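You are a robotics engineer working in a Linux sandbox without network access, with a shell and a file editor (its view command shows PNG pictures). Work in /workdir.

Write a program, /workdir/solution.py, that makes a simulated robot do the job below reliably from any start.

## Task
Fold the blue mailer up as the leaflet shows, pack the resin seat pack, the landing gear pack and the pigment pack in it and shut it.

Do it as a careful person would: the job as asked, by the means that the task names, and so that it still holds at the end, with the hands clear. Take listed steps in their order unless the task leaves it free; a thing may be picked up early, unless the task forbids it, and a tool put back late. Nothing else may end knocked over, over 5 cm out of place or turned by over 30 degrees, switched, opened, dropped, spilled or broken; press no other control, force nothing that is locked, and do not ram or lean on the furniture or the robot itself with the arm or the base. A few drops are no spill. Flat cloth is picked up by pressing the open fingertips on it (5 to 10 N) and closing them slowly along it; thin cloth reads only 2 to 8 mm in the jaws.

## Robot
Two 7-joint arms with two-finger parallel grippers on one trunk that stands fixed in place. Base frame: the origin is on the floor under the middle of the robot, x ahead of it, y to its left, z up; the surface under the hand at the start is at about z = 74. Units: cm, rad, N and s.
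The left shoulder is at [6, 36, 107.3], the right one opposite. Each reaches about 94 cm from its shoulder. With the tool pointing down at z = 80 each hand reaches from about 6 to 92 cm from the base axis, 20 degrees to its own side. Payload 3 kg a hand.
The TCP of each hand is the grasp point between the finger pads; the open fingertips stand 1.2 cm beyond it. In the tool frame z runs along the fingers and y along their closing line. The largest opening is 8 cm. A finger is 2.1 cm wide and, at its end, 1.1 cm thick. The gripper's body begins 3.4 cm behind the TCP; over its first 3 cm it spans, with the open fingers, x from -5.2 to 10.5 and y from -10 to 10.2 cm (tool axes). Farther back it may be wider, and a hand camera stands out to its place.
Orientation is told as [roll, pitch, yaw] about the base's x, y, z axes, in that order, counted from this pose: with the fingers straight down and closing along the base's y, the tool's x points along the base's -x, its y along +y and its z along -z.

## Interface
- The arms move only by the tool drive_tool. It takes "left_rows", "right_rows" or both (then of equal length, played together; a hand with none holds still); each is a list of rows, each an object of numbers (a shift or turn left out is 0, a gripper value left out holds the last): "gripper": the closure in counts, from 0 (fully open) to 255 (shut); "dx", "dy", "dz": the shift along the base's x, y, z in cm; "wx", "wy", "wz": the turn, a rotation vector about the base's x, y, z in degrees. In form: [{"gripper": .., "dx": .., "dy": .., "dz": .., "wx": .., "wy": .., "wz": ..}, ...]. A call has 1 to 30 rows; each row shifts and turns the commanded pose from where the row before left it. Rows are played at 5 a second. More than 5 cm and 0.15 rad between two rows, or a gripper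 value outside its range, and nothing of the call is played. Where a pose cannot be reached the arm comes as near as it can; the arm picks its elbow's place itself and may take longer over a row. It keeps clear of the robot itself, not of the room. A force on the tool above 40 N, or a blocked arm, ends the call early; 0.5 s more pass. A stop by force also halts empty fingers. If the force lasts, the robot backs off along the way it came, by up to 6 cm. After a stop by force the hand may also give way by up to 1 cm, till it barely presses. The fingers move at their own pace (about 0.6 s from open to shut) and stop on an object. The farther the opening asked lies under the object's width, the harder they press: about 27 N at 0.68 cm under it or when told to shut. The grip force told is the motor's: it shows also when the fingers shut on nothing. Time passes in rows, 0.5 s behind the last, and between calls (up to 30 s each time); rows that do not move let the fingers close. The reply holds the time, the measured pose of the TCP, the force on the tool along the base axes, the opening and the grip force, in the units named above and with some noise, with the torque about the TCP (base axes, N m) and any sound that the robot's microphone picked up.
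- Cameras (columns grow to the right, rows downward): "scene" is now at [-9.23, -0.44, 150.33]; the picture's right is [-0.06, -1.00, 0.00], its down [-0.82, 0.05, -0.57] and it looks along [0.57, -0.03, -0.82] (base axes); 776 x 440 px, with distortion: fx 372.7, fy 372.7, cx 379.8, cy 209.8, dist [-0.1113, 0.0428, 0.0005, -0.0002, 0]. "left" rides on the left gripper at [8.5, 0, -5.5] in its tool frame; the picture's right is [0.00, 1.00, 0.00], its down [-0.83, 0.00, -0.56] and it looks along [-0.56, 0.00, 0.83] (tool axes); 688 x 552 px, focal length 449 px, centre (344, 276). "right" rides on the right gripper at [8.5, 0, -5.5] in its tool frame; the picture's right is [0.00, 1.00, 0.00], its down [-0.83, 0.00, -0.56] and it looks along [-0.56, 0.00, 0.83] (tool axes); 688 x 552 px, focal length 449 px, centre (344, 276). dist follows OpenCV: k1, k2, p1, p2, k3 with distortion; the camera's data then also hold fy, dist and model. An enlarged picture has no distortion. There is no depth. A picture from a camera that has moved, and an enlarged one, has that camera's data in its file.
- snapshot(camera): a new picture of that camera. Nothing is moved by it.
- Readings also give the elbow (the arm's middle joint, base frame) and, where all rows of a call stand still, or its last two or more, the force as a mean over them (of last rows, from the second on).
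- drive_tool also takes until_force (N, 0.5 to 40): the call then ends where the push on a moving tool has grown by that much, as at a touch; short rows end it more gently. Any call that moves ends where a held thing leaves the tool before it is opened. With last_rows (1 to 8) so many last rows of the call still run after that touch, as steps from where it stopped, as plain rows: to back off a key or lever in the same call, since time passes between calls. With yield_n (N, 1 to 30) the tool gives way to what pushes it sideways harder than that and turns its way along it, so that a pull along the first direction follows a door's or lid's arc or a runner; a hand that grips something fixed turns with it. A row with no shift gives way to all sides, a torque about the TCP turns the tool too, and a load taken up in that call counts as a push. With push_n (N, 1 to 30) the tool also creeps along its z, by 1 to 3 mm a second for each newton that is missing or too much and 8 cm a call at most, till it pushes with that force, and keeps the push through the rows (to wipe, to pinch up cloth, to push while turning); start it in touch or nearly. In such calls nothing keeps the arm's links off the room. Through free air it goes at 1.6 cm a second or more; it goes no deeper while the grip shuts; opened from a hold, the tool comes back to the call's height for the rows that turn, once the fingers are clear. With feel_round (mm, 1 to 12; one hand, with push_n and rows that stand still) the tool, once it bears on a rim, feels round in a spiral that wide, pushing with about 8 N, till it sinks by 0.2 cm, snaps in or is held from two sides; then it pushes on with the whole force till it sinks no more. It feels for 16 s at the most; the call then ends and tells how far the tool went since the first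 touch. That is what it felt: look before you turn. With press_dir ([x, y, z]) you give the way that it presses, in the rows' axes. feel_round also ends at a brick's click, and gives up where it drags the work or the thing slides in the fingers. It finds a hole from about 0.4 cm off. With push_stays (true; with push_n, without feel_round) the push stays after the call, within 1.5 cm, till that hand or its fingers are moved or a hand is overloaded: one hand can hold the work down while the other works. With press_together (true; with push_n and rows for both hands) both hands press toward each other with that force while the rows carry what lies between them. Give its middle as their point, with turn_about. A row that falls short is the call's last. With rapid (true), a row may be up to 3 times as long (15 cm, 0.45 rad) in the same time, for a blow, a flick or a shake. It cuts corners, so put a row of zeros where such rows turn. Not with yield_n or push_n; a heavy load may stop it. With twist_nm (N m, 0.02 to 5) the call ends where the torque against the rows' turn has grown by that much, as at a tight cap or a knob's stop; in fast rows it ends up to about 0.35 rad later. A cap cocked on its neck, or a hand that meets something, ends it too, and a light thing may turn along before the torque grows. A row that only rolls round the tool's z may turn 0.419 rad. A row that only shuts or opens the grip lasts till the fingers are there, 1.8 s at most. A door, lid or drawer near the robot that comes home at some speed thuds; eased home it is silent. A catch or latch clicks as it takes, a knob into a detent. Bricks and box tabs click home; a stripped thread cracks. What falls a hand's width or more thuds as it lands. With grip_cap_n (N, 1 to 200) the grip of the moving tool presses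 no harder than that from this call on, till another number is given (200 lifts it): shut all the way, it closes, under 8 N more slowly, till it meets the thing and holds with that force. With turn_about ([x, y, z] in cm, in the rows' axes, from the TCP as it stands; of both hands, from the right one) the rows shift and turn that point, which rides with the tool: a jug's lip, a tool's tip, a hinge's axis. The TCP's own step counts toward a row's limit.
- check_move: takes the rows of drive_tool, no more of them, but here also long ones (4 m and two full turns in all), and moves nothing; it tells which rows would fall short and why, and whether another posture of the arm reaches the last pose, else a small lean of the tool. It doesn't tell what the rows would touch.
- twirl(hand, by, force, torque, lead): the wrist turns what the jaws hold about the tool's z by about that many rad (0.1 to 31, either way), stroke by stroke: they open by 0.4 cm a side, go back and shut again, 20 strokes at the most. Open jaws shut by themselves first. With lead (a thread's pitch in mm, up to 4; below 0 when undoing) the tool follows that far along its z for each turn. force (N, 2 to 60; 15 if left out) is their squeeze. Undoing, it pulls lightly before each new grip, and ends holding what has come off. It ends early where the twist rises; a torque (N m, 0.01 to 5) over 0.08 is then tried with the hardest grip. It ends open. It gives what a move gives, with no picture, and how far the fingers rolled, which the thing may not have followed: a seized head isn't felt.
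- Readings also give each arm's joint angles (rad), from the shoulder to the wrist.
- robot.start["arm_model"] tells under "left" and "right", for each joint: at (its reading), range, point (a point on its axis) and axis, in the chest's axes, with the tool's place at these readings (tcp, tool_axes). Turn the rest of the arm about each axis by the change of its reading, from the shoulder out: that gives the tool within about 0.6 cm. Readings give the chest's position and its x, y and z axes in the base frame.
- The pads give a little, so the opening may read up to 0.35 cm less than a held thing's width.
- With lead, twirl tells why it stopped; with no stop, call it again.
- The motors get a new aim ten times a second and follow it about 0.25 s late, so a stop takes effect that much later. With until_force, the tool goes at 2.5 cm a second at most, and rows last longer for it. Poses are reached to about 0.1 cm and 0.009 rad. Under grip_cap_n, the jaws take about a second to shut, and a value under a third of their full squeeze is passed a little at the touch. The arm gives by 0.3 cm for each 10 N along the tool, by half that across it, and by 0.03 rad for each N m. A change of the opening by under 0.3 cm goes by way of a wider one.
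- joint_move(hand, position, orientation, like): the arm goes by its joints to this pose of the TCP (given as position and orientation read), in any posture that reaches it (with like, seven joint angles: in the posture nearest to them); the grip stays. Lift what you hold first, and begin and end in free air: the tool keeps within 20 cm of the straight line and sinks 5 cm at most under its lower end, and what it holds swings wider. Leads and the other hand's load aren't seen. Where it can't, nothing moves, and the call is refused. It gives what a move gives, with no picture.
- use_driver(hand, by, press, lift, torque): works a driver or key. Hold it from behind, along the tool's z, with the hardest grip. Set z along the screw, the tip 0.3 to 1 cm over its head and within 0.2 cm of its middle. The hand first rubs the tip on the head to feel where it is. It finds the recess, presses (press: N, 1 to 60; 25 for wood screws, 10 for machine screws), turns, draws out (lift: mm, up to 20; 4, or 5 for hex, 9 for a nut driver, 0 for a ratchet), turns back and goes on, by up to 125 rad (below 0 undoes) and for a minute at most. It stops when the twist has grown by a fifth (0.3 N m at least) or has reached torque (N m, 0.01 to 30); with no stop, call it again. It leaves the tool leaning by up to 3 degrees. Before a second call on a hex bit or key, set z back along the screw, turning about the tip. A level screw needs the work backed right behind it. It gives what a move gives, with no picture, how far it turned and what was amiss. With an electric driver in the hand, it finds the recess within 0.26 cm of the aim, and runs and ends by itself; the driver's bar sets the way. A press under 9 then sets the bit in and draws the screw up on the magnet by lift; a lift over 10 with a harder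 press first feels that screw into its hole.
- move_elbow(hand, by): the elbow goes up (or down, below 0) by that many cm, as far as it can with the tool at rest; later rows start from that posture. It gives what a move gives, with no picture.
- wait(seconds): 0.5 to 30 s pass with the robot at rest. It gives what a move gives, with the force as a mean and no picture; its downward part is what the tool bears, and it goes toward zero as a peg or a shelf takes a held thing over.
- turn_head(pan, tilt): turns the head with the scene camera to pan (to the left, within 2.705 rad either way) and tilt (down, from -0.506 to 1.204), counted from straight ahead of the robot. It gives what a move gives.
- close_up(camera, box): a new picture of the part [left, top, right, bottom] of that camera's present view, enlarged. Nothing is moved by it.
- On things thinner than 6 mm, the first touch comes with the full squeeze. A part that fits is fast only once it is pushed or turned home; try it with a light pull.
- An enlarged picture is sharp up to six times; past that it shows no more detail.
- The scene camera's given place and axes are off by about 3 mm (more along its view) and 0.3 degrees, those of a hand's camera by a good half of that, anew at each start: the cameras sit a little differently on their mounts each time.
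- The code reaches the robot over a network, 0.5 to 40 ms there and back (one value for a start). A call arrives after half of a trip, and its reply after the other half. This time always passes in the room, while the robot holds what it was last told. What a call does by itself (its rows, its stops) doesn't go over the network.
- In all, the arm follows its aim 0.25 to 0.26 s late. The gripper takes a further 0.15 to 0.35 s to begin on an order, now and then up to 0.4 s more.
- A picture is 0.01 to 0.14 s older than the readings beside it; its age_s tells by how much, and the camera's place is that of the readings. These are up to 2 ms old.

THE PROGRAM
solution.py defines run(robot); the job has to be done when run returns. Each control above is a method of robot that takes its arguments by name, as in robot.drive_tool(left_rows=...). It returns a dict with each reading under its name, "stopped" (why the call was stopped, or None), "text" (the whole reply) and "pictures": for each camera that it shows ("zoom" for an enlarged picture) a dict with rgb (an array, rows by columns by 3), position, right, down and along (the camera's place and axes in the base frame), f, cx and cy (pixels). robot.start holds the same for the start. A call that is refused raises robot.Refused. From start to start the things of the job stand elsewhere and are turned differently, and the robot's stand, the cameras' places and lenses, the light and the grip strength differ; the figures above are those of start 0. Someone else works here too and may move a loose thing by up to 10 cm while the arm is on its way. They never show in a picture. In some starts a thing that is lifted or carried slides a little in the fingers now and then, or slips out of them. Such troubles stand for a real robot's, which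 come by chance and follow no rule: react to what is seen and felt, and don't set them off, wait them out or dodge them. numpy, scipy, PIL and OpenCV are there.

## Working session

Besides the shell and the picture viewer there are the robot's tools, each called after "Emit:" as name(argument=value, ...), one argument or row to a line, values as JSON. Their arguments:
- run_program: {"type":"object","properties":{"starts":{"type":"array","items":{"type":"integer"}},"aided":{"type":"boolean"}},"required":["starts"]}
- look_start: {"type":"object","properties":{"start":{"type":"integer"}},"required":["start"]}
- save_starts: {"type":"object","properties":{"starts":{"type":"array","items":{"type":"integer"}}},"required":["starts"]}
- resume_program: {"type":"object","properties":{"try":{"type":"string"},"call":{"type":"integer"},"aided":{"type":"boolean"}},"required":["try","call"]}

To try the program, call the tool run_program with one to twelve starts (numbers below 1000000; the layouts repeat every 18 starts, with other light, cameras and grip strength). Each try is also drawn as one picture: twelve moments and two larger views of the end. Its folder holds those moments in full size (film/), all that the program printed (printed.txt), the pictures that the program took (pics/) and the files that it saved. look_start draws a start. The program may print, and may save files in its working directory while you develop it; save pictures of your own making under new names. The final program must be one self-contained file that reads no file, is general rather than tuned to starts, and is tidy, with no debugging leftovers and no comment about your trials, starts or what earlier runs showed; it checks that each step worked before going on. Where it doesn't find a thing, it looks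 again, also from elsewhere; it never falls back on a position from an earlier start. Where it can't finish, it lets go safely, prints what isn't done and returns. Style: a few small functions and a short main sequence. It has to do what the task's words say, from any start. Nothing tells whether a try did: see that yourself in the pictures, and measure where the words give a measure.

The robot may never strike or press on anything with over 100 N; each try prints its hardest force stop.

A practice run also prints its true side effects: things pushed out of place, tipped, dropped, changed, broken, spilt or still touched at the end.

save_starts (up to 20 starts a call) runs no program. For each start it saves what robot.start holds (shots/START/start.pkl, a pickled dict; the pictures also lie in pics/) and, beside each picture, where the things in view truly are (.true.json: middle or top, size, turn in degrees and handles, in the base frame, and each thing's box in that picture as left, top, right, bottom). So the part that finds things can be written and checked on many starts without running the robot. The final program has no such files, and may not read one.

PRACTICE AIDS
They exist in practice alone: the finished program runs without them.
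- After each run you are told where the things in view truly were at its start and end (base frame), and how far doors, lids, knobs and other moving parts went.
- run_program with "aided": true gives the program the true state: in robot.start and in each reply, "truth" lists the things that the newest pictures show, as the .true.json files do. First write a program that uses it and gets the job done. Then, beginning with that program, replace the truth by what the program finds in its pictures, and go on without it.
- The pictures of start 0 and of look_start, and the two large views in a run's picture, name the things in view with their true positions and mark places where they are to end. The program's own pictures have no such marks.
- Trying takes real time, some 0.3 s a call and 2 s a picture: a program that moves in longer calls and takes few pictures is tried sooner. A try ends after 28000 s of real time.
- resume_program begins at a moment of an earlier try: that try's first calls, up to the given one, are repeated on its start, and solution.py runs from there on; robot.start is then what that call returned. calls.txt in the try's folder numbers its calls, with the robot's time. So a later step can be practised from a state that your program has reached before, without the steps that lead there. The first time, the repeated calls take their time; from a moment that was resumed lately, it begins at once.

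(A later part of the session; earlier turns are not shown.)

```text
truly, at the start (base frame, cm): blue mailer middle [64.8, 13.0, 74.1], turned -53.0 degrees; resin seat pack middle [60.7, -15.0, 75.2], turned 65.0 degrees; blue mailer inside top [65.1, 13.3, 74.3], turned -53.0 degrees; landing gear pack middle [67.3, -17.7, 75.2], turned 68.0 degrees; pigment pack middle [74.0, -20.4, 75.2], turned 71.0 degrees; blue mailer left front ear middle [51.4, 17.7, 74.1], turned to -0.0 degrees (shut 90.0, open 0.0); spares tray middle [67.3, -17.7, 74.4], turned 68.0 degrees; blue mailer left outer wall middle [57.1, 23.3, 74.1], turned to -0.0 degrees (shut 90.0, open 0.0); blue mailer left wall top middle [55.2, 25.9, 74.1], turned to -0.0 degrees (shut 90.0, open 0.0); blue mailer front wall middle [58.3, 8.3, 74.1], turned to 0.0 degrees (shut 90.0, open 0.0); blue mailer left inner wall middle [53.3, 28.4, 74.1], turned to -0.0 degrees (shut 90.0, open 0.0); blue mailer left back ear middle [64.1, 27.2, 74.1], turned to 0.0 degrees (shut 90.0, open 0.0); blue mailer back wall middle [71.2, 17.9, 74.1], turned to -0.0 degrees (shut 90.0, open 0.0); blue mailer right front ear middle [65.4, -1.1, 74.1], turned to -0.0 degrees (shut 90.0, open 0.0); blue mailer left lid wing middle [71.1, 31.3, 74.1], turned to 0.0 degrees (shut 90.0, open 0.0); blue mailer right outer wall middle [72.4, 2.8, 74.1], turned to -0.0 degrees (shut 90.0, open 0.0)
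truly, at the end (base frame, cm): blue mailer middle [52.6, 19.2, 74.1], turned -76.0 degrees; resin seat pack middle [51.9, 23.9, 75.1], turned 14.0 degrees; blue mailer inside top [52.9, 19.3, 74.3], turned -76.0 degrees; landing gear pack middle [54.3, 14.3, 75.1], turned 14.0 degrees; pigment pack middle [55.5, 6.6, 74.8], turned 13.0 degrees; blue mailer left lid wing middle [56.3, 31.2, 84.9], turned to -0.1 degrees (shut 90.0, open 0.0); blue mailer left wall top middle [50.3, 28.4, 80.0], turned to 84.7 degrees (shut 90.0, open 0.0); blue mailer tuck flap middle [59.7, 20.9, 92.3], turned to 1.3 degrees (shut 90.0, open 0.0); blue mailer left back ear middle [53.4, 29.2, 77.1], turned to 89.6 degrees (shut 90.0, open 0.0); blue mailer left outer wall middle [50.2, 28.7, 77.1], turned to 89.5 degrees (shut 90.0, open 0.0); blue mailer left inner wall middle [50.4, 28.0, 77.2], turned to 94.5 degrees (shut 90.0, open 0.0); blue mailer left front ear middle [47.5, 27.7, 76.9], turned to 89.4 degrees (shut 90.0, open 0.0); blue mailer lid middle [58.8, 20.7, 84.9], turned to -1.0 degrees (shut 90.0, open 0.0); spares tray middle [67.3, -17.7, 74.4], turned 68.0 degrees; blue mailer back wall middle [57.9, 20.5, 77.0], turned to 83.6 degrees (shut 90.0, open 0.0); blue mailer front wall middle [47.5, 17.9, 77.0], turned to 89.8 degrees (shut 90.0, open 0.0)
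truly, parts that move: blue mailer left front ear turns from 90 (shut) to 0 (open) degrees: -0 at the start, -27.9 to 172.1 on the way, 89.4 at the end; blue mailer left outer wall turns from 90 (shut) to 0 (open) degrees: -0 at the start, -0 to 90.3 on the way, 89.5 at the end; blue mailer left wall top turns from 90 (shut) to 0 (open) degrees: -0 at the start, -0 to 93.4 on the way, 84.7 at the end; blue mailer front wall turns from 90 (shut) to 0 (open) degrees: 0 at the start, -8.4 to 146.6 on the way, 89.8 at the end; blue mailer left inner wall turns from 90 (shut) to 0 (open) degrees: -0 at the start, -0 to 110 on the way, 94.5 at the end; blue mailer left back ear turns from 90 (shut) to 0 (open) degrees: 0 at the start, -24.1 to 172 on the way, 89.6 at the end; blue mailer back wall turns from 90 (shut) to 0 (open) degrees: -0 at the start, -0.1 to 146.4 on the way, 83.6 at the end; blue mailer right front ear turns from 90 (shut) to 0 (open) degrees: -0 at the start, -27.9 to 172 on the way, 89.5 at the end
Trouble: the pigment pack slipped out
Trouble: a move was stopped: stopped in row 4 (right hand): the force on the tool passed its limit at 44 N (the readings are from after the stop); the commanded pose is now the measured one
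Trouble: a move was stopped: stopped in row 4 (right hand): the force on the tool passed its limit at 40 N (the readings are from after the stop); the commanded pose is now the measured one
Trouble: a move was stopped: stopped in row 4 (right hand): the force on the tool passed its limit at 40 N (the readings are from after the stop); the commanded pose is now the measured one
Not done: pack the pigment pack, fold the flap, fold the left wing, fold the right wing, shut the lid

start 107: the program ran to its end; ended at 850 s after 376 calls; force stops 0; side effects: none; picture: runs/108_start107/film.png
truly, at the start (base frame, cm): blue mailer middle [59.2, 12.9, 74.1], turned -61.0 degrees; resin seat pack middle [59.9, -29.9, 75.2], turned 139.0 degrees; blue mailer inside top [59.6, 13.1, 74.3], turned -61.0 degrees; landing gear pack middle [64.3, -24.3, 75.2], turned 142.0 degrees; pigment pack middle [68.8, -18.6, 75.2], turned 145.0 degrees; blue mailer left front ear middle [46.7, 19.4, 74.1], turned to -0.0 degrees (shut 90.0, open 0.0); blue mailer left outer wall middle [53.1, 24.0, 74.1], turned to -0.0 degrees (shut 90.0, open 0.0); blue mailer front wall middle [52.2, 9.0, 74.1], turned to 0.0 degrees (shut 90.0, open 0.0); blue mailer left wall top middle [51.6, 26.9, 74.1], turned to -0.0 degrees (shut 90.0, open 0.0); blue mailer left inner wall middle [50.1, 29.6, 74.1], turned to -0.0 degrees (shut 90.0, open 0.0); blue mailer left back ear middle [60.5, 27.0, 74.1], turned to 0.0 degrees (shut 90.0, open 0.0); spares tray middle [64.3, -24.3, 74.4], turned 142.0 degrees; blue mailer back wall middle [66.3, 16.7, 74.1], turned to -0.0 degrees (shut 90.0, open 0.0); blue mailer right front ear middle [57.9, -1.2, 74.1], turned to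 -0.0 degrees (shut 90.0, open 0.0); blue mailer right outer wall middle [65.4, 1.7, 74.1], turned to -0.0 degrees (shut 90.0, open 0.0); blue mailer left lid wing middle [68.1, 30.0, 74.1], turned to 0.0 degrees (shut 90.0, open 0.0)
truly, at the end (base frame, cm): blue mailer middle [47.7, 30.0, 74.1], turned -98.0 degrees; blue mailer left wall top middle [49.0, 39.4, 80.0], turned to 82.1 degrees (shut 90.0, open 0.0); blue mailer left outer wall middle [49.0, 39.7, 77.1], turned to 89.6 degrees (shut 90.0, open 0.0); blue mailer left inner wall middle [49.0, 39.0, 77.2], turned to 97.1 degrees (shut 90.0, open 0.0); blue mailer lid middle [47.8, 30.0, 79.7], turned to 91.4 degrees (shut 90.0, open 0.0); blue mailer front wall middle [42.6, 30.7, 77.0], turned to 89.0 degrees (shut 90.0, open 0.0); blue mailer tuck flap middle [42.9, 30.6, 76.9], turned to 88.1 degrees (shut 90.0, open 0.0); blue mailer back wall middle [52.8, 29.3, 77.1], turned to 91.2 degrees (shut 90.0, open 0.0); spares tray middle [64.3, -24.3, 74.4], turned 142.0 degrees; blue mailer right wall top middle [46.5, 20.5, 80.0], turned to 81.2 degrees (shut 90.0, open 0.0); blue mailer right lid wing middle [46.7, 21.5, 77.6], turned to 94.6 degrees (shut 90.0, open 0.0); blue mailer right inner wall middle [46.5, 20.9, 77.2], turned to 98.0 degrees (shut 90.0, open 0.0); blue mailer right outer wall middle [46.4, 20.2, 77.1], turned to 89.6 degrees (shut 90.0, open 0.0)
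truly, parts that move: blue mailer left front ear turns from 90 (shut) to 0 (open) degrees: -0 at the start, -22 to 172 on the way, 89.5 at the end; blue mailer left outer wall turns from 90 (shut) to 0 (open) degrees: -0 at the start, -0 to 90.4 on the way, 89.6 at the end; blue mailer front wall turns from 90 (shut) to 0 (open) degrees: 0 at the start, -8.1 to 144.2 on the way, 89 at the end; blue mailer left wall top turns from 90 (shut) to 0 (open) degrees: -0 at the start, -0 to 90.1 on the way, 82.1 at the end; blue mailer left inner wall turns from 90 (shut) to 0 (open) degrees: -0 at the start, -0 to 109.4 on the way, 97.1 at the end; blue mailer left back ear turns from 90 (shut) to 0 (open) degrees: 0 at the start, -25.3 to 172 on the way, 89.5 at the end; blue mailer back wall turns from 90 (shut) to 0 (open) degrees: -0 at the start, -0.1 to 146.8 on the way, 91.2 at the end; blue mailer right front ear turns from 90 (shut) to 0 (open) degrees: -0 at the start, -22 to 172 on the way, 89.5 at the end
The mailer is folded, packed and shut.

start 108: the program ran to its end; ended at 840 s after 376 calls; force stops 0; side effects: none; picture: runs/108_start108/film.png
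truly, at the start (base frame, cm): blue mailer middle [44.9, 16.3, 74.1], turned -112.0 degrees; resin seat pack middle [46.3, -14.7, 75.2], turned -36.0 degrees; blue mailer inside top [45.2, 16.1, 74.3], turned -112.0 degrees; landing gear pack middle [42.4, -20.7, 75.2], turned -33.0 degrees; pigment pack middle [38.5, -26.7, 75.2], turned -30.0 degrees; spares tray middle [42.4, -20.7, 74.4], turned -33.0 degrees; blue mailer left back ear middle [56.6, 24.2, 74.1], turned to 0.0 degrees (shut 90.0, open 0.0); blue mailer back wall middle [52.4, 13.3, 74.1], turned to -0.0 degrees (shut 90.0, open 0.0); blue mailer left lid wing middle [63.7, 20.3, 74.1], turned to 0.0 degrees (shut 90.0, open 0.0); blue mailer left outer wall middle [49.6, 28.1, 74.1], turned to -0.0 degrees (shut 90.0, open 0.0); blue mailer lid middle [59.7, 10.3, 74.1], turned to -0.0 degrees (shut 90.0, open 0.0); blue mailer left wall top middle [50.9, 31.1, 74.1], turned to -0.0 degrees (shut 90.0, open 0.0); blue mailer left inner wall middle [52.0, 34.0, 74.1], turned to -0.0 degrees (shut 90.0, open 0.0); blue mailer tuck flap middle [66.6, 7.5, 74.1], turned to -0.0 degrees (shut 90.0, open 0.0); blue mailer left front ear middle [41.9, 30.1, 74.1], turned to -0.0 degrees (shut 90.0, open 0.0); blue mailer front wall middle [37.4, 19.3, 74.1], turned to 0.0 degrees (shut 90.0, open 0.0)
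truly, at the end (base frame, cm): blue mailer middle [47.4, 30.0, 74.1], turned -96.0 degrees; blue mailer left wall top middle [48.3, 39.4, 80.0], turned to 78.6 degrees (shut 90.0, open 0.0); blue mailer left outer wall middle [48.4, 39.8, 77.1], turned to 89.6 degrees (shut 90.0, open 0.0); blue mailer left inner wall middle [48.3, 39.1, 77.3], turned to 100.5 degrees (shut 90.0, open 0.0); spares tray middle [42.4, -20.7, 74.4], turned -33.0 degrees; blue mailer lid middle [47.4, 30.0, 79.7], turned to 91.4 degrees (shut 90.0, open 0.0); blue mailer back wall middle [52.5, 29.5, 77.1], turned to 91.3 degrees (shut 90.0, open 0.0); blue mailer front wall middle [42.2, 30.5, 77.0], turned to 89.0 degrees (shut 90.0, open 0.0); blue mailer tuck flap middle [42.5, 30.4, 76.9], turned to 88.2 degrees (shut 90.0, open 0.0); blue mailer right wall top middle [46.5, 20.5, 80.0], turned to 79.2 degrees (shut 90.0, open 0.0); blue mailer right lid wing middle [46.7, 21.7, 77.6], turned to 101.5 degrees (shut 90.0, open 0.0); blue mailer right inner wall middle [46.5, 20.9, 77.3], turned to 99.9 degrees (shut 90.0, open 0.0); blue mailer right outer wall middle [46.5, 20.2, 77.1], turned to 89.6 degrees (shut 90.0, open 0.0)
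truly, parts that move: blue mailer left back ear turns from 90 (shut) to 0 (open) degrees: 0 at the start, -25.5 to 171.3 on the way, 89.5 at the end; blue mailer back wall turns from 90 (shut) to 0 (open) degrees: -0 at the start, -1.4 to 146.8 on the way, 91.3 at the end; blue mailer left lid wing turns from 90 (shut) to 0 (open) degrees: 0 at the start, -3.6 to 172 on the way, 94.2 at the end; blue mailer left outer wall turns from 90 (shut) to 0 (open) degrees: -0 at the start, -0.1 to 90.4 on the way, 89.6 at the end; blue mailer lid turns from 90 (shut) to 0 (open) degrees: -0 at the start, -10.2 to 91.4 on the way, 91.4 at the end; blue mailer left wall top turns from 90 (shut) to 0 (open) degrees: -0 at the start, -0 to 92.5 on the way, 78.6 at the end; blue mailer left inner wall turns from 90 (shut) to 0 (open) degrees: -0 at the start, -0 to 110.1 on the way, 100.5 at the end; blue mailer tuck flap turns from 90 (shut) to 0 (open) degrees: -0 at the start, -0.1 to 116 on the way, 88.2 at the end
The mailer is folded, packed and shut.

start 109: the program ran to its end; ended at 842 s after 379 calls; force stops 0; side effects: none; picture: runs/108_start109/film.png
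truly, at the start (base frame, cm): blue mailer middle [59.6, 5.2, 74.1], turned -106.0 degrees; resin seat pack middle [65.7, -21.7, 75.2], turned -1.0 degrees; blue mailer inside top [60.0, 5.1, 74.3], turned -106.0 degrees; landing gear pack middle [66.0, -28.9, 75.2], turned 2.0 degrees; pigment pack middle [66.3, -36.1, 75.2], turned 5.0 degrees; blue mailer left front ear middle [55.3, 18.7, 74.1], turned to -0.0 degrees (shut 90.0, open 0.0); blue mailer front wall middle [51.9, 7.4, 74.1], turned to 0.0 degrees (shut 90.0, open 0.0); blue mailer left outer wall middle [63.2, 17.4, 74.1], turned to -0.0 degrees (shut 90.0, open 0.0); blue mailer left wall top middle [64.1, 20.5, 74.1], turned to -0.0 degrees (shut 90.0, open 0.0); blue mailer right inner wall middle [54.3, -13.2, 74.1], turned to -0.0 degrees (shut 90.0, open 0.0); spares tray middle [66.0, -28.9, 74.4], turned 2.0 degrees; blue mailer left inner wall middle [65.0, 23.6, 74.1], turned to -0.0 degrees (shut 90.0, open 0.0); blue mailer right wall top middle [55.2, -10.2, 74.1], turned to -0.0 degrees (shut 90.0, open 0.0); blue mailer left back ear middle [70.5, 14.3, 74.1], turned to 0.0 degrees (shut 90.0, open 0.0); blue mailer right front ear middle [48.8, -3.9, 74.1], turned to -0.0 degrees (shut 90.0, open 0.0); blue mailer back wall middle [67.4, 2.9, 74.1], turned to -0.0 degrees (shut 90.0, open 0.0)
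truly, at the end (base frame, cm): blue mailer middle [51.9, 29.9, 74.1], turned -97.0 degrees; blue mailer left wall top middle [53.1, 39.3, 80.0], turned to 83.0 degrees (shut 90.0, open 0.0); blue mailer left outer wall middle [53.2, 39.6, 77.1], turned to 89.6 degrees (shut 90.0, open 0.0); blue mailer left inner wall middle [53.1, 38.9, 77.2], turned to 96.2 degrees (shut 90.0, open 0.0); blue mailer lid middle [52.0, 29.9, 79.7], turned to 91.4 degrees (shut 90.0, open 0.0); blue mailer front wall middle [46.8, 30.5, 77.0], turned to 89.0 degrees (shut 90.0, open 0.0); blue mailer tuck flap middle [47.1, 30.5, 76.9], turned to 88.2 degrees (shut 90.0, open 0.0); blue mailer back wall middle [57.0, 29.2, 77.1], turned to 91.3 degrees (shut 90.0, open 0.0); spares tray middle [66.0, -28.9, 74.4], turned 2.0 degrees; blue mailer right wall top middle [50.7, 20.4, 80.0], turned to 81.1 degrees (shut 90.0, open 0.0); blue mailer right lid wing middle [51.0, 21.4, 77.6], turned to 94.2 degrees (shut 90.0, open 0.0); blue mailer right inner wall middle [50.8, 20.8, 77.2], turned to 98.1 degrees (shut 90.0, open 0.0); blue mailer right outer wall middle [50.7, 20.1, 77.1], turned to 89.6 degrees (shut 90.0, open 0.0)
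truly, parts that move: blue mailer left front ear turns from 90 (shut) to 0 (open) degrees: -0 at the start, -19.9 to 172 on the way, 89.4 at the end; blue mailer front wall turns from 90 (shut) to 0 (open) degrees: 0 at the start, -8.1 to 143.5 on the way, 89 at the end; blue mailer left outer wall turns from 90 (shut) to 0 (open) degrees: -0 at the start, -0.1 to 90.4 on the way, 89.6 at the end; blue mailer left wall top turns from 90 (shut) to 0 (open) degrees: -0 at the start, -0 to 89.8 on the way, 83 at the end; blue mailer right inner wall turns from 90 (shut) to 0 (open) degrees: -0 at the start, -0 to 102.3 on the way, 98.1 at the end; blue mailer left inner wall turns from 90 (shut) to 0 (open) degrees: -0 at the start, -0 to 110.2 on the way, 96.2 at the end; blue mailer right wall top turns from 90 (shut) to 0 (open) degrees: -0 at the start, -0.5 to 87.7 on the way, 81.1 at the end; blue mailer left back ear turns from 90 (shut) to 0 (open) degrees: 0 at the start, -24.2 to 171.8 on the way, 89.5 at the end
The mailer is folded, packed and shut.

start 110: the program ran to its end; ended at 855 s after 386 calls; force stops 0; side effects: none; picture: runs/108_start110/film.png
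truly, at the start (base frame, cm): blue mailer middle [57.6, 18.6, 74.1], turned -60.0 degrees; resin seat pack middle [73.2, -10.0, 75.2], turned -25.0 degrees; blue mailer inside top [58.0, 18.8, 74.3], turned -60.0 degrees; landing gear pack middle [70.5, -16.7, 75.2], turned -22.0 degrees; pigment pack middle [67.9, -23.3, 75.2], turned -19.0 degrees; blue mailer left back ear middle [58.6, 32.7, 74.1], turned to 0.0 degrees (shut 90.0, open 0.0); blue mailer back wall middle [64.6, 22.6, 74.1], turned to -0.0 degrees (shut 90.0, open 0.0); spares tray middle [70.5, -16.7, 74.4], turned -22.0 degrees; blue mailer left lid wing middle [66.0, 35.9, 74.1], turned to 0.0 degrees (shut 90.0, open 0.0); blue mailer left outer wall middle [51.2, 29.6, 74.1], turned to -0.0 degrees (shut 90.0, open 0.0); blue mailer lid middle [71.4, 26.5, 74.1], turned to -0.0 degrees (shut 90.0, open 0.0); blue mailer left wall top middle [49.6, 32.4, 74.1], turned to -0.0 degrees (shut 90.0, open 0.0); blue mailer left inner wall middle [48.0, 35.1, 74.1], turned to -0.0 degrees (shut 90.0, open 0.0); blue mailer left front ear middle [44.9, 24.8, 74.1], turned to -0.0 degrees (shut 90.0, open 0.0); blue mailer front wall middle [50.7, 14.6, 74.1], turned to 0.0 degrees (shut 90.0, open 0.0); blue mailer tuck flap middle [77.9, 30.3, 74.1], turned to -0.0 degrees (shut 90.0, open 0.0)
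truly, at the end (base frame, cm): blue mailer middle [52.8, 30.3, 74.1], turned -97.0 degrees; blue mailer left wall top middle [53.9, 39.8, 80.0], turned to 84.7 degrees (shut 90.0, open 0.0); blue mailer left outer wall middle [54.0, 40.1, 77.1], turned to 89.5 degrees (shut 90.0, open 0.0); blue mailer left inner wall middle [53.9, 39.4, 77.2], turned to 94.6 degrees (shut 90.0, open 0.0); blue mailer lid middle [52.9, 30.3, 79.7], turned to 92.1 degrees (shut 90.0, open 0.0); blue mailer front wall middle [47.6, 30.9, 77.0], turned to 89.0 degrees (shut 90.0, open 0.0); blue mailer tuck flap middle [48.0, 30.9, 76.9], turned to 87.3 degrees (shut 90.0, open 0.0); blue mailer back wall middle [57.9, 29.7, 77.1], turned to 90.5 degrees (shut 90.0, open 0.0); blue mailer right wall top middle [51.6, 20.9, 80.0], turned to 88.5 degrees (shut 90.0, open 0.0); blue mailer right lid wing middle [51.9, 21.8, 77.6], turned to 92.9 degrees (shut 90.0, open 0.0); spares tray middle [70.5, -16.6, 74.4], turned -22.0 degrees; blue mailer right inner wall middle [51.6, 21.2, 77.2], turned to 90.8 degrees (shut 90.0, open 0.0); blue mailer right outer wall middle [51.6, 20.5, 77.1], turned to 89.5 degrees (shut 90.0, open 0.0)
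truly, parts that move: blue mailer left back ear turns from 90 (shut) to 0 (open) degrees: 0 at the start, -27.8 to 172 on the way, 89.5 at the end; blue mailer back wall turns from 90 (shut) to 0 (open) degrees: -0 at the start, -0.2 to 148.1 on the way, 90.5 at the end; blue mailer left lid wing turns from 90 (shut) to 0 (open) degrees: 0 at the start, -3.7 to 172 on the way, 95.4 at the end; blue mailer left outer wall turns from 90 (shut) to 0 (open) degrees: -0 at the start, -0 to 90.4 on the way, 89.5 at the end; blue mailer lid turns from 90 (shut) to 0 (open) degrees: -0 at the start, -11.2 to 92.2 on the way, 92.1 at the end; blue mailer left wall top turns from 90 (shut) to 0 (open) degrees: -0 at the start, -0 to 92.3 on the way, 84.7 at the end; blue mailer left inner wall turns from 90 (shut) to 0 (open) degrees: -0 at the start, -0 to 100.9 on the way, 94.6 at the end; blue mailer left front ear turns from 90 (shut) to 0 (open) degrees: -0 at the start, -17.5 to 172 on the way, 89.4 at the end
The mailer is folded, packed and shut.

start 111: the program ran to its end; ended at 859 s after 389 calls; force stops 0; side effects: none; picture: runs/108_start111/film.png
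truly, at the start (base frame, cm): blue mailer middle [40.3, 23.2, 74.1], turned -101.0 degrees; resin seat pack middle [43.9, -17.7, 75.2], turned 12.0 degrees; blue mailer inside top [40.7, 23.2, 74.3], turned -101.0 degrees; landing gear pack middle [45.7, -24.6, 75.2], turned 15.0 degrees; pigment pack middle [47.6, -31.6, 75.2], turned 18.0 degrees; spares tray middle [45.7, -24.6, 74.4], turned 15.0 degrees; blue mailer tuck flap middle [63.3, 18.9, 74.1], turned to -0.0 degrees (shut 90.0, open 0.0); blue mailer lid middle [56.0, 20.3, 74.1], turned to -0.0 degrees (shut 90.0, open 0.0); blue mailer left lid wing middle [58.0, 30.9, 74.1], turned to 0.0 degrees (shut 90.0, open 0.0); blue mailer back wall middle [48.2, 21.7, 74.1], turned to -0.0 degrees (shut 90.0, open 0.0); blue mailer left back ear middle [50.2, 33.3, 74.1], turned to 0.0 degrees (shut 90.0, open 0.0); blue mailer right lid wing middle [54.0, 9.6, 74.1], turned to 0.0 degrees (shut 90.0, open 0.0); mailer leaflet middle [73.9, -5.5, 87.3], turned -107.0 degrees; blue mailer right back ear middle [45.9, 10.2, 74.1], turned to 0.0 degrees (shut 90.0, open 0.0); blue mailer left outer wall middle [42.7, 35.8, 74.1], turned to -0.0 degrees (shut 90.0, open 0.0); blue mailer left wall top middle [43.3, 38.9, 74.1], turned to -0.0 degrees (shut 90.0, open 0.0)
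truly, at the end (base frame, cm): blue mailer middle [47.7, 30.1, 74.1], turned -97.0 degrees; blue mailer left wall top middle [48.8, 39.5, 80.0], turned to 83.6 degrees (shut 90.0, open 0.0); blue mailer left outer wall middle [48.9, 39.8, 77.1], turned to 89.5 degrees (shut 90.0, open 0.0); blue mailer left inner wall middle [48.8, 39.1, 77.2], turned to 95.7 degrees (shut 90.0, open 0.0); spares tray middle [45.7, -24.6, 74.4], turned 15.0 degrees; blue mailer lid middle [47.7, 30.1, 79.7], turned to 91.4 degrees (shut 90.0, open 0.0); blue mailer front wall middle [42.5, 30.7, 77.0], turned to 89.0 degrees (shut 90.0, open 0.0); blue mailer tuck flap middle [42.8, 30.7, 76.9], turned to 88.2 degrees (shut 90.0, open 0.0); blue mailer back wall middle [52.7, 29.4, 77.1], turned to 91.3 degrees (shut 90.0, open 0.0); blue mailer right wall top middle [46.5, 20.6, 80.0], turned to 79.8 degrees (shut 90.0, open 0.0); blue mailer right lid wing middle [46.7, 21.6, 77.6], turned to 94.3 degrees (shut 90.0, open 0.0); blue mailer right inner wall middle [46.5, 21.0, 77.3], turned to 99.4 degrees (shut 90.0, open 0.0); blue mailer right outer wall middle [46.5, 20.3, 77.1], turned to 89.6 degrees (shut 90.0, open 0.0); mailer leaflet middle [73.9, -5.5, 87.3], turned -107.0 degrees
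truly, parts that move: blue mailer tuck flap turns from 90 (shut) to 0 (open) degrees: -0 at the start, -0.9 to 117.3 on the way, 88.2 at the end; blue mailer lid turns from 90 (shut) to 0 (open) degrees: -0 at the start, -13.4 to 91.4 on the way, 91.4 at the end; blue mailer left lid wing turns from 90 (shut) to 0 (open) degrees: 0 at the start, -5.5 to 172 on the way, 95.8 at the end; blue mailer back wall turns from 90 (shut) to 0 (open) degrees: -0 at the start, -1.2 to 148.5 on the way, 91.3 at the end; blue mailer left back ear turns from 90 (shut) to 0 (open) degrees: 0 at the start, -29.4 to 171.6 on the way, 89.5 at the end; blue mailer right lid wing turns from 90 (shut) to 0 (open) degrees: 0 at the start, -13.4 to 172 on the way, 94.3 at the end; blue mailer right back ear turns from 90 (shut) to 0 (open) degrees: 0 at the start, -29.4 to 163.9 on the way, 89.4 at the end; blue mailer left outer wall turns from 90 (shut) to 0 (open) degrees: -0 at the start, -0.1 to 90.4 on the way, 89.5 at the end
The mailer is folded, packed and shut.
```

```bash
cd /workdir; ls; ls runs/108_start106 runs/108_start106/pics | head -100; wc dev/*.py solution.py
```

```text
__pycache__
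dev
old
pics
runs
sheet.py
shots
solution.py
start0
runs/108_start106:
calls.txt
film
film.png
pics
printed.txt
solution.py

runs/108_start106/pics:
000_left.json
000_left.png
000_right.json
000_right.png
000_scene.json
000_scene.png
007_zoom.json
007_zoom.png
010_left.json
010_left.png
012_left.json
012_left.png
016_zoom.json
016_zoom.png
017_zoom.json
017_zoom.png
030_zoom.json
030_zoom.png
042_zoom.json
042_zoom.png
071_zoom.json
071_zoom.png
072_zoom.json
072_zoom.png
098_zoom.json
098_zoom.png
099_zoom.json
099_zoom.png
108_zoom.json
108_zoom.png
147_zoom.json
147_zoom.png
148_zoom.json
148_zoom.png
203_zoom.json
203_zoom.png
204_zoom.json
204_zoom.png
213_zoom.json
213_zoom.png
228_zoom.json
228_zoom.png
264_zoom.json
264_zoom.png
265_zoom.json
265_zoom.png
274_zoom.json
274_zoom.png
275_zoom.json
275_zoom.png
277_right.json
277_right.png
279_right.json
279_right.png
288_right.json
288_right.png
291_zoom.json
291_zoom.png
292_zoom.json
292_zoom.png
294_right.json
294_right.png
296_right.json
296_right.png
305_right.json
305_right.png
308_zoom.json
308_zoom.png
309_zoom.json
309_zoom.png
311_right.json
311_right.png
313_right.json
313_right.png
324_zoom.json
324_zoom.png
325_zoom.json
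325_zoom.png
328_right.json
328_right.png
335_zoom.json
335_zoom.png
336_zoom.json
336_zoom.png
338_right.json
338_right.png
345_zoom.json
345_zoom.png
346_zoom.json
346_zoom.png
348_right.json
     8     19    557 dev/c1.py
    11     37    429 dev/c2.py
     8     43    525 dev/c3.py
     7     19    626 dev/c4.py
     7     18    262 dev/c5.py
     6     30    461 dev/c6.py
    68    230   3762 dev/chk.py
   232   1160  10098 dev/core.py
    66    469   3745 dev/dbg.py
    98    418   6899 dev/dry.py
    24     51   1039 dev/e1.py
    35     99   1989 dev/e2.py
    33     79   1524 dev/e3.py
    28     83   1643 dev/e4.py
    35     89   1931 dev/e5.py
    41    122   2240 dev/e6.py
    20     47   1188 dev/e7.py
    28    188   1272 dev/final.py
   181   1096   8778 dev/fold.py
   107    358   6071 dev/geo.py
    38    101   1972 dev/kin.py
    59    243   3045 dev/lib.py
    66    415   3414 dev/lid.py
    19    153   1177 dev/m1.py
    14     95    981 dev/m2.py
    21    192   1394 dev/m3.py
    18    175   1160 dev/m4.py
    22    237   1738 dev/m5.py
    12    148   1182 dev/m6.py
    12     69    781 dev/m7.py
    20    210   1408 dev/m8.py
    48    242   2143 dev/m9.py
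   225   1070   9524 dev/main.py
    12     99   1066 dev/names.py
     6     13    149 dev/q.py
     8     41    439 dev/s.py
   260   1491  13058 dev/see.py
     5     22    578 dev/states.py
     6     19    261 dev/t.py
    12     32    646 dev/top.py
    24     71   1509 dev/view.py
    14    148   1156 dev/x1.py
    18    101   1069 dev/x2.py
    17    129   1006 dev/x3.py
   966   5101  43305 solution.py
  2965  15272 149200 total
```

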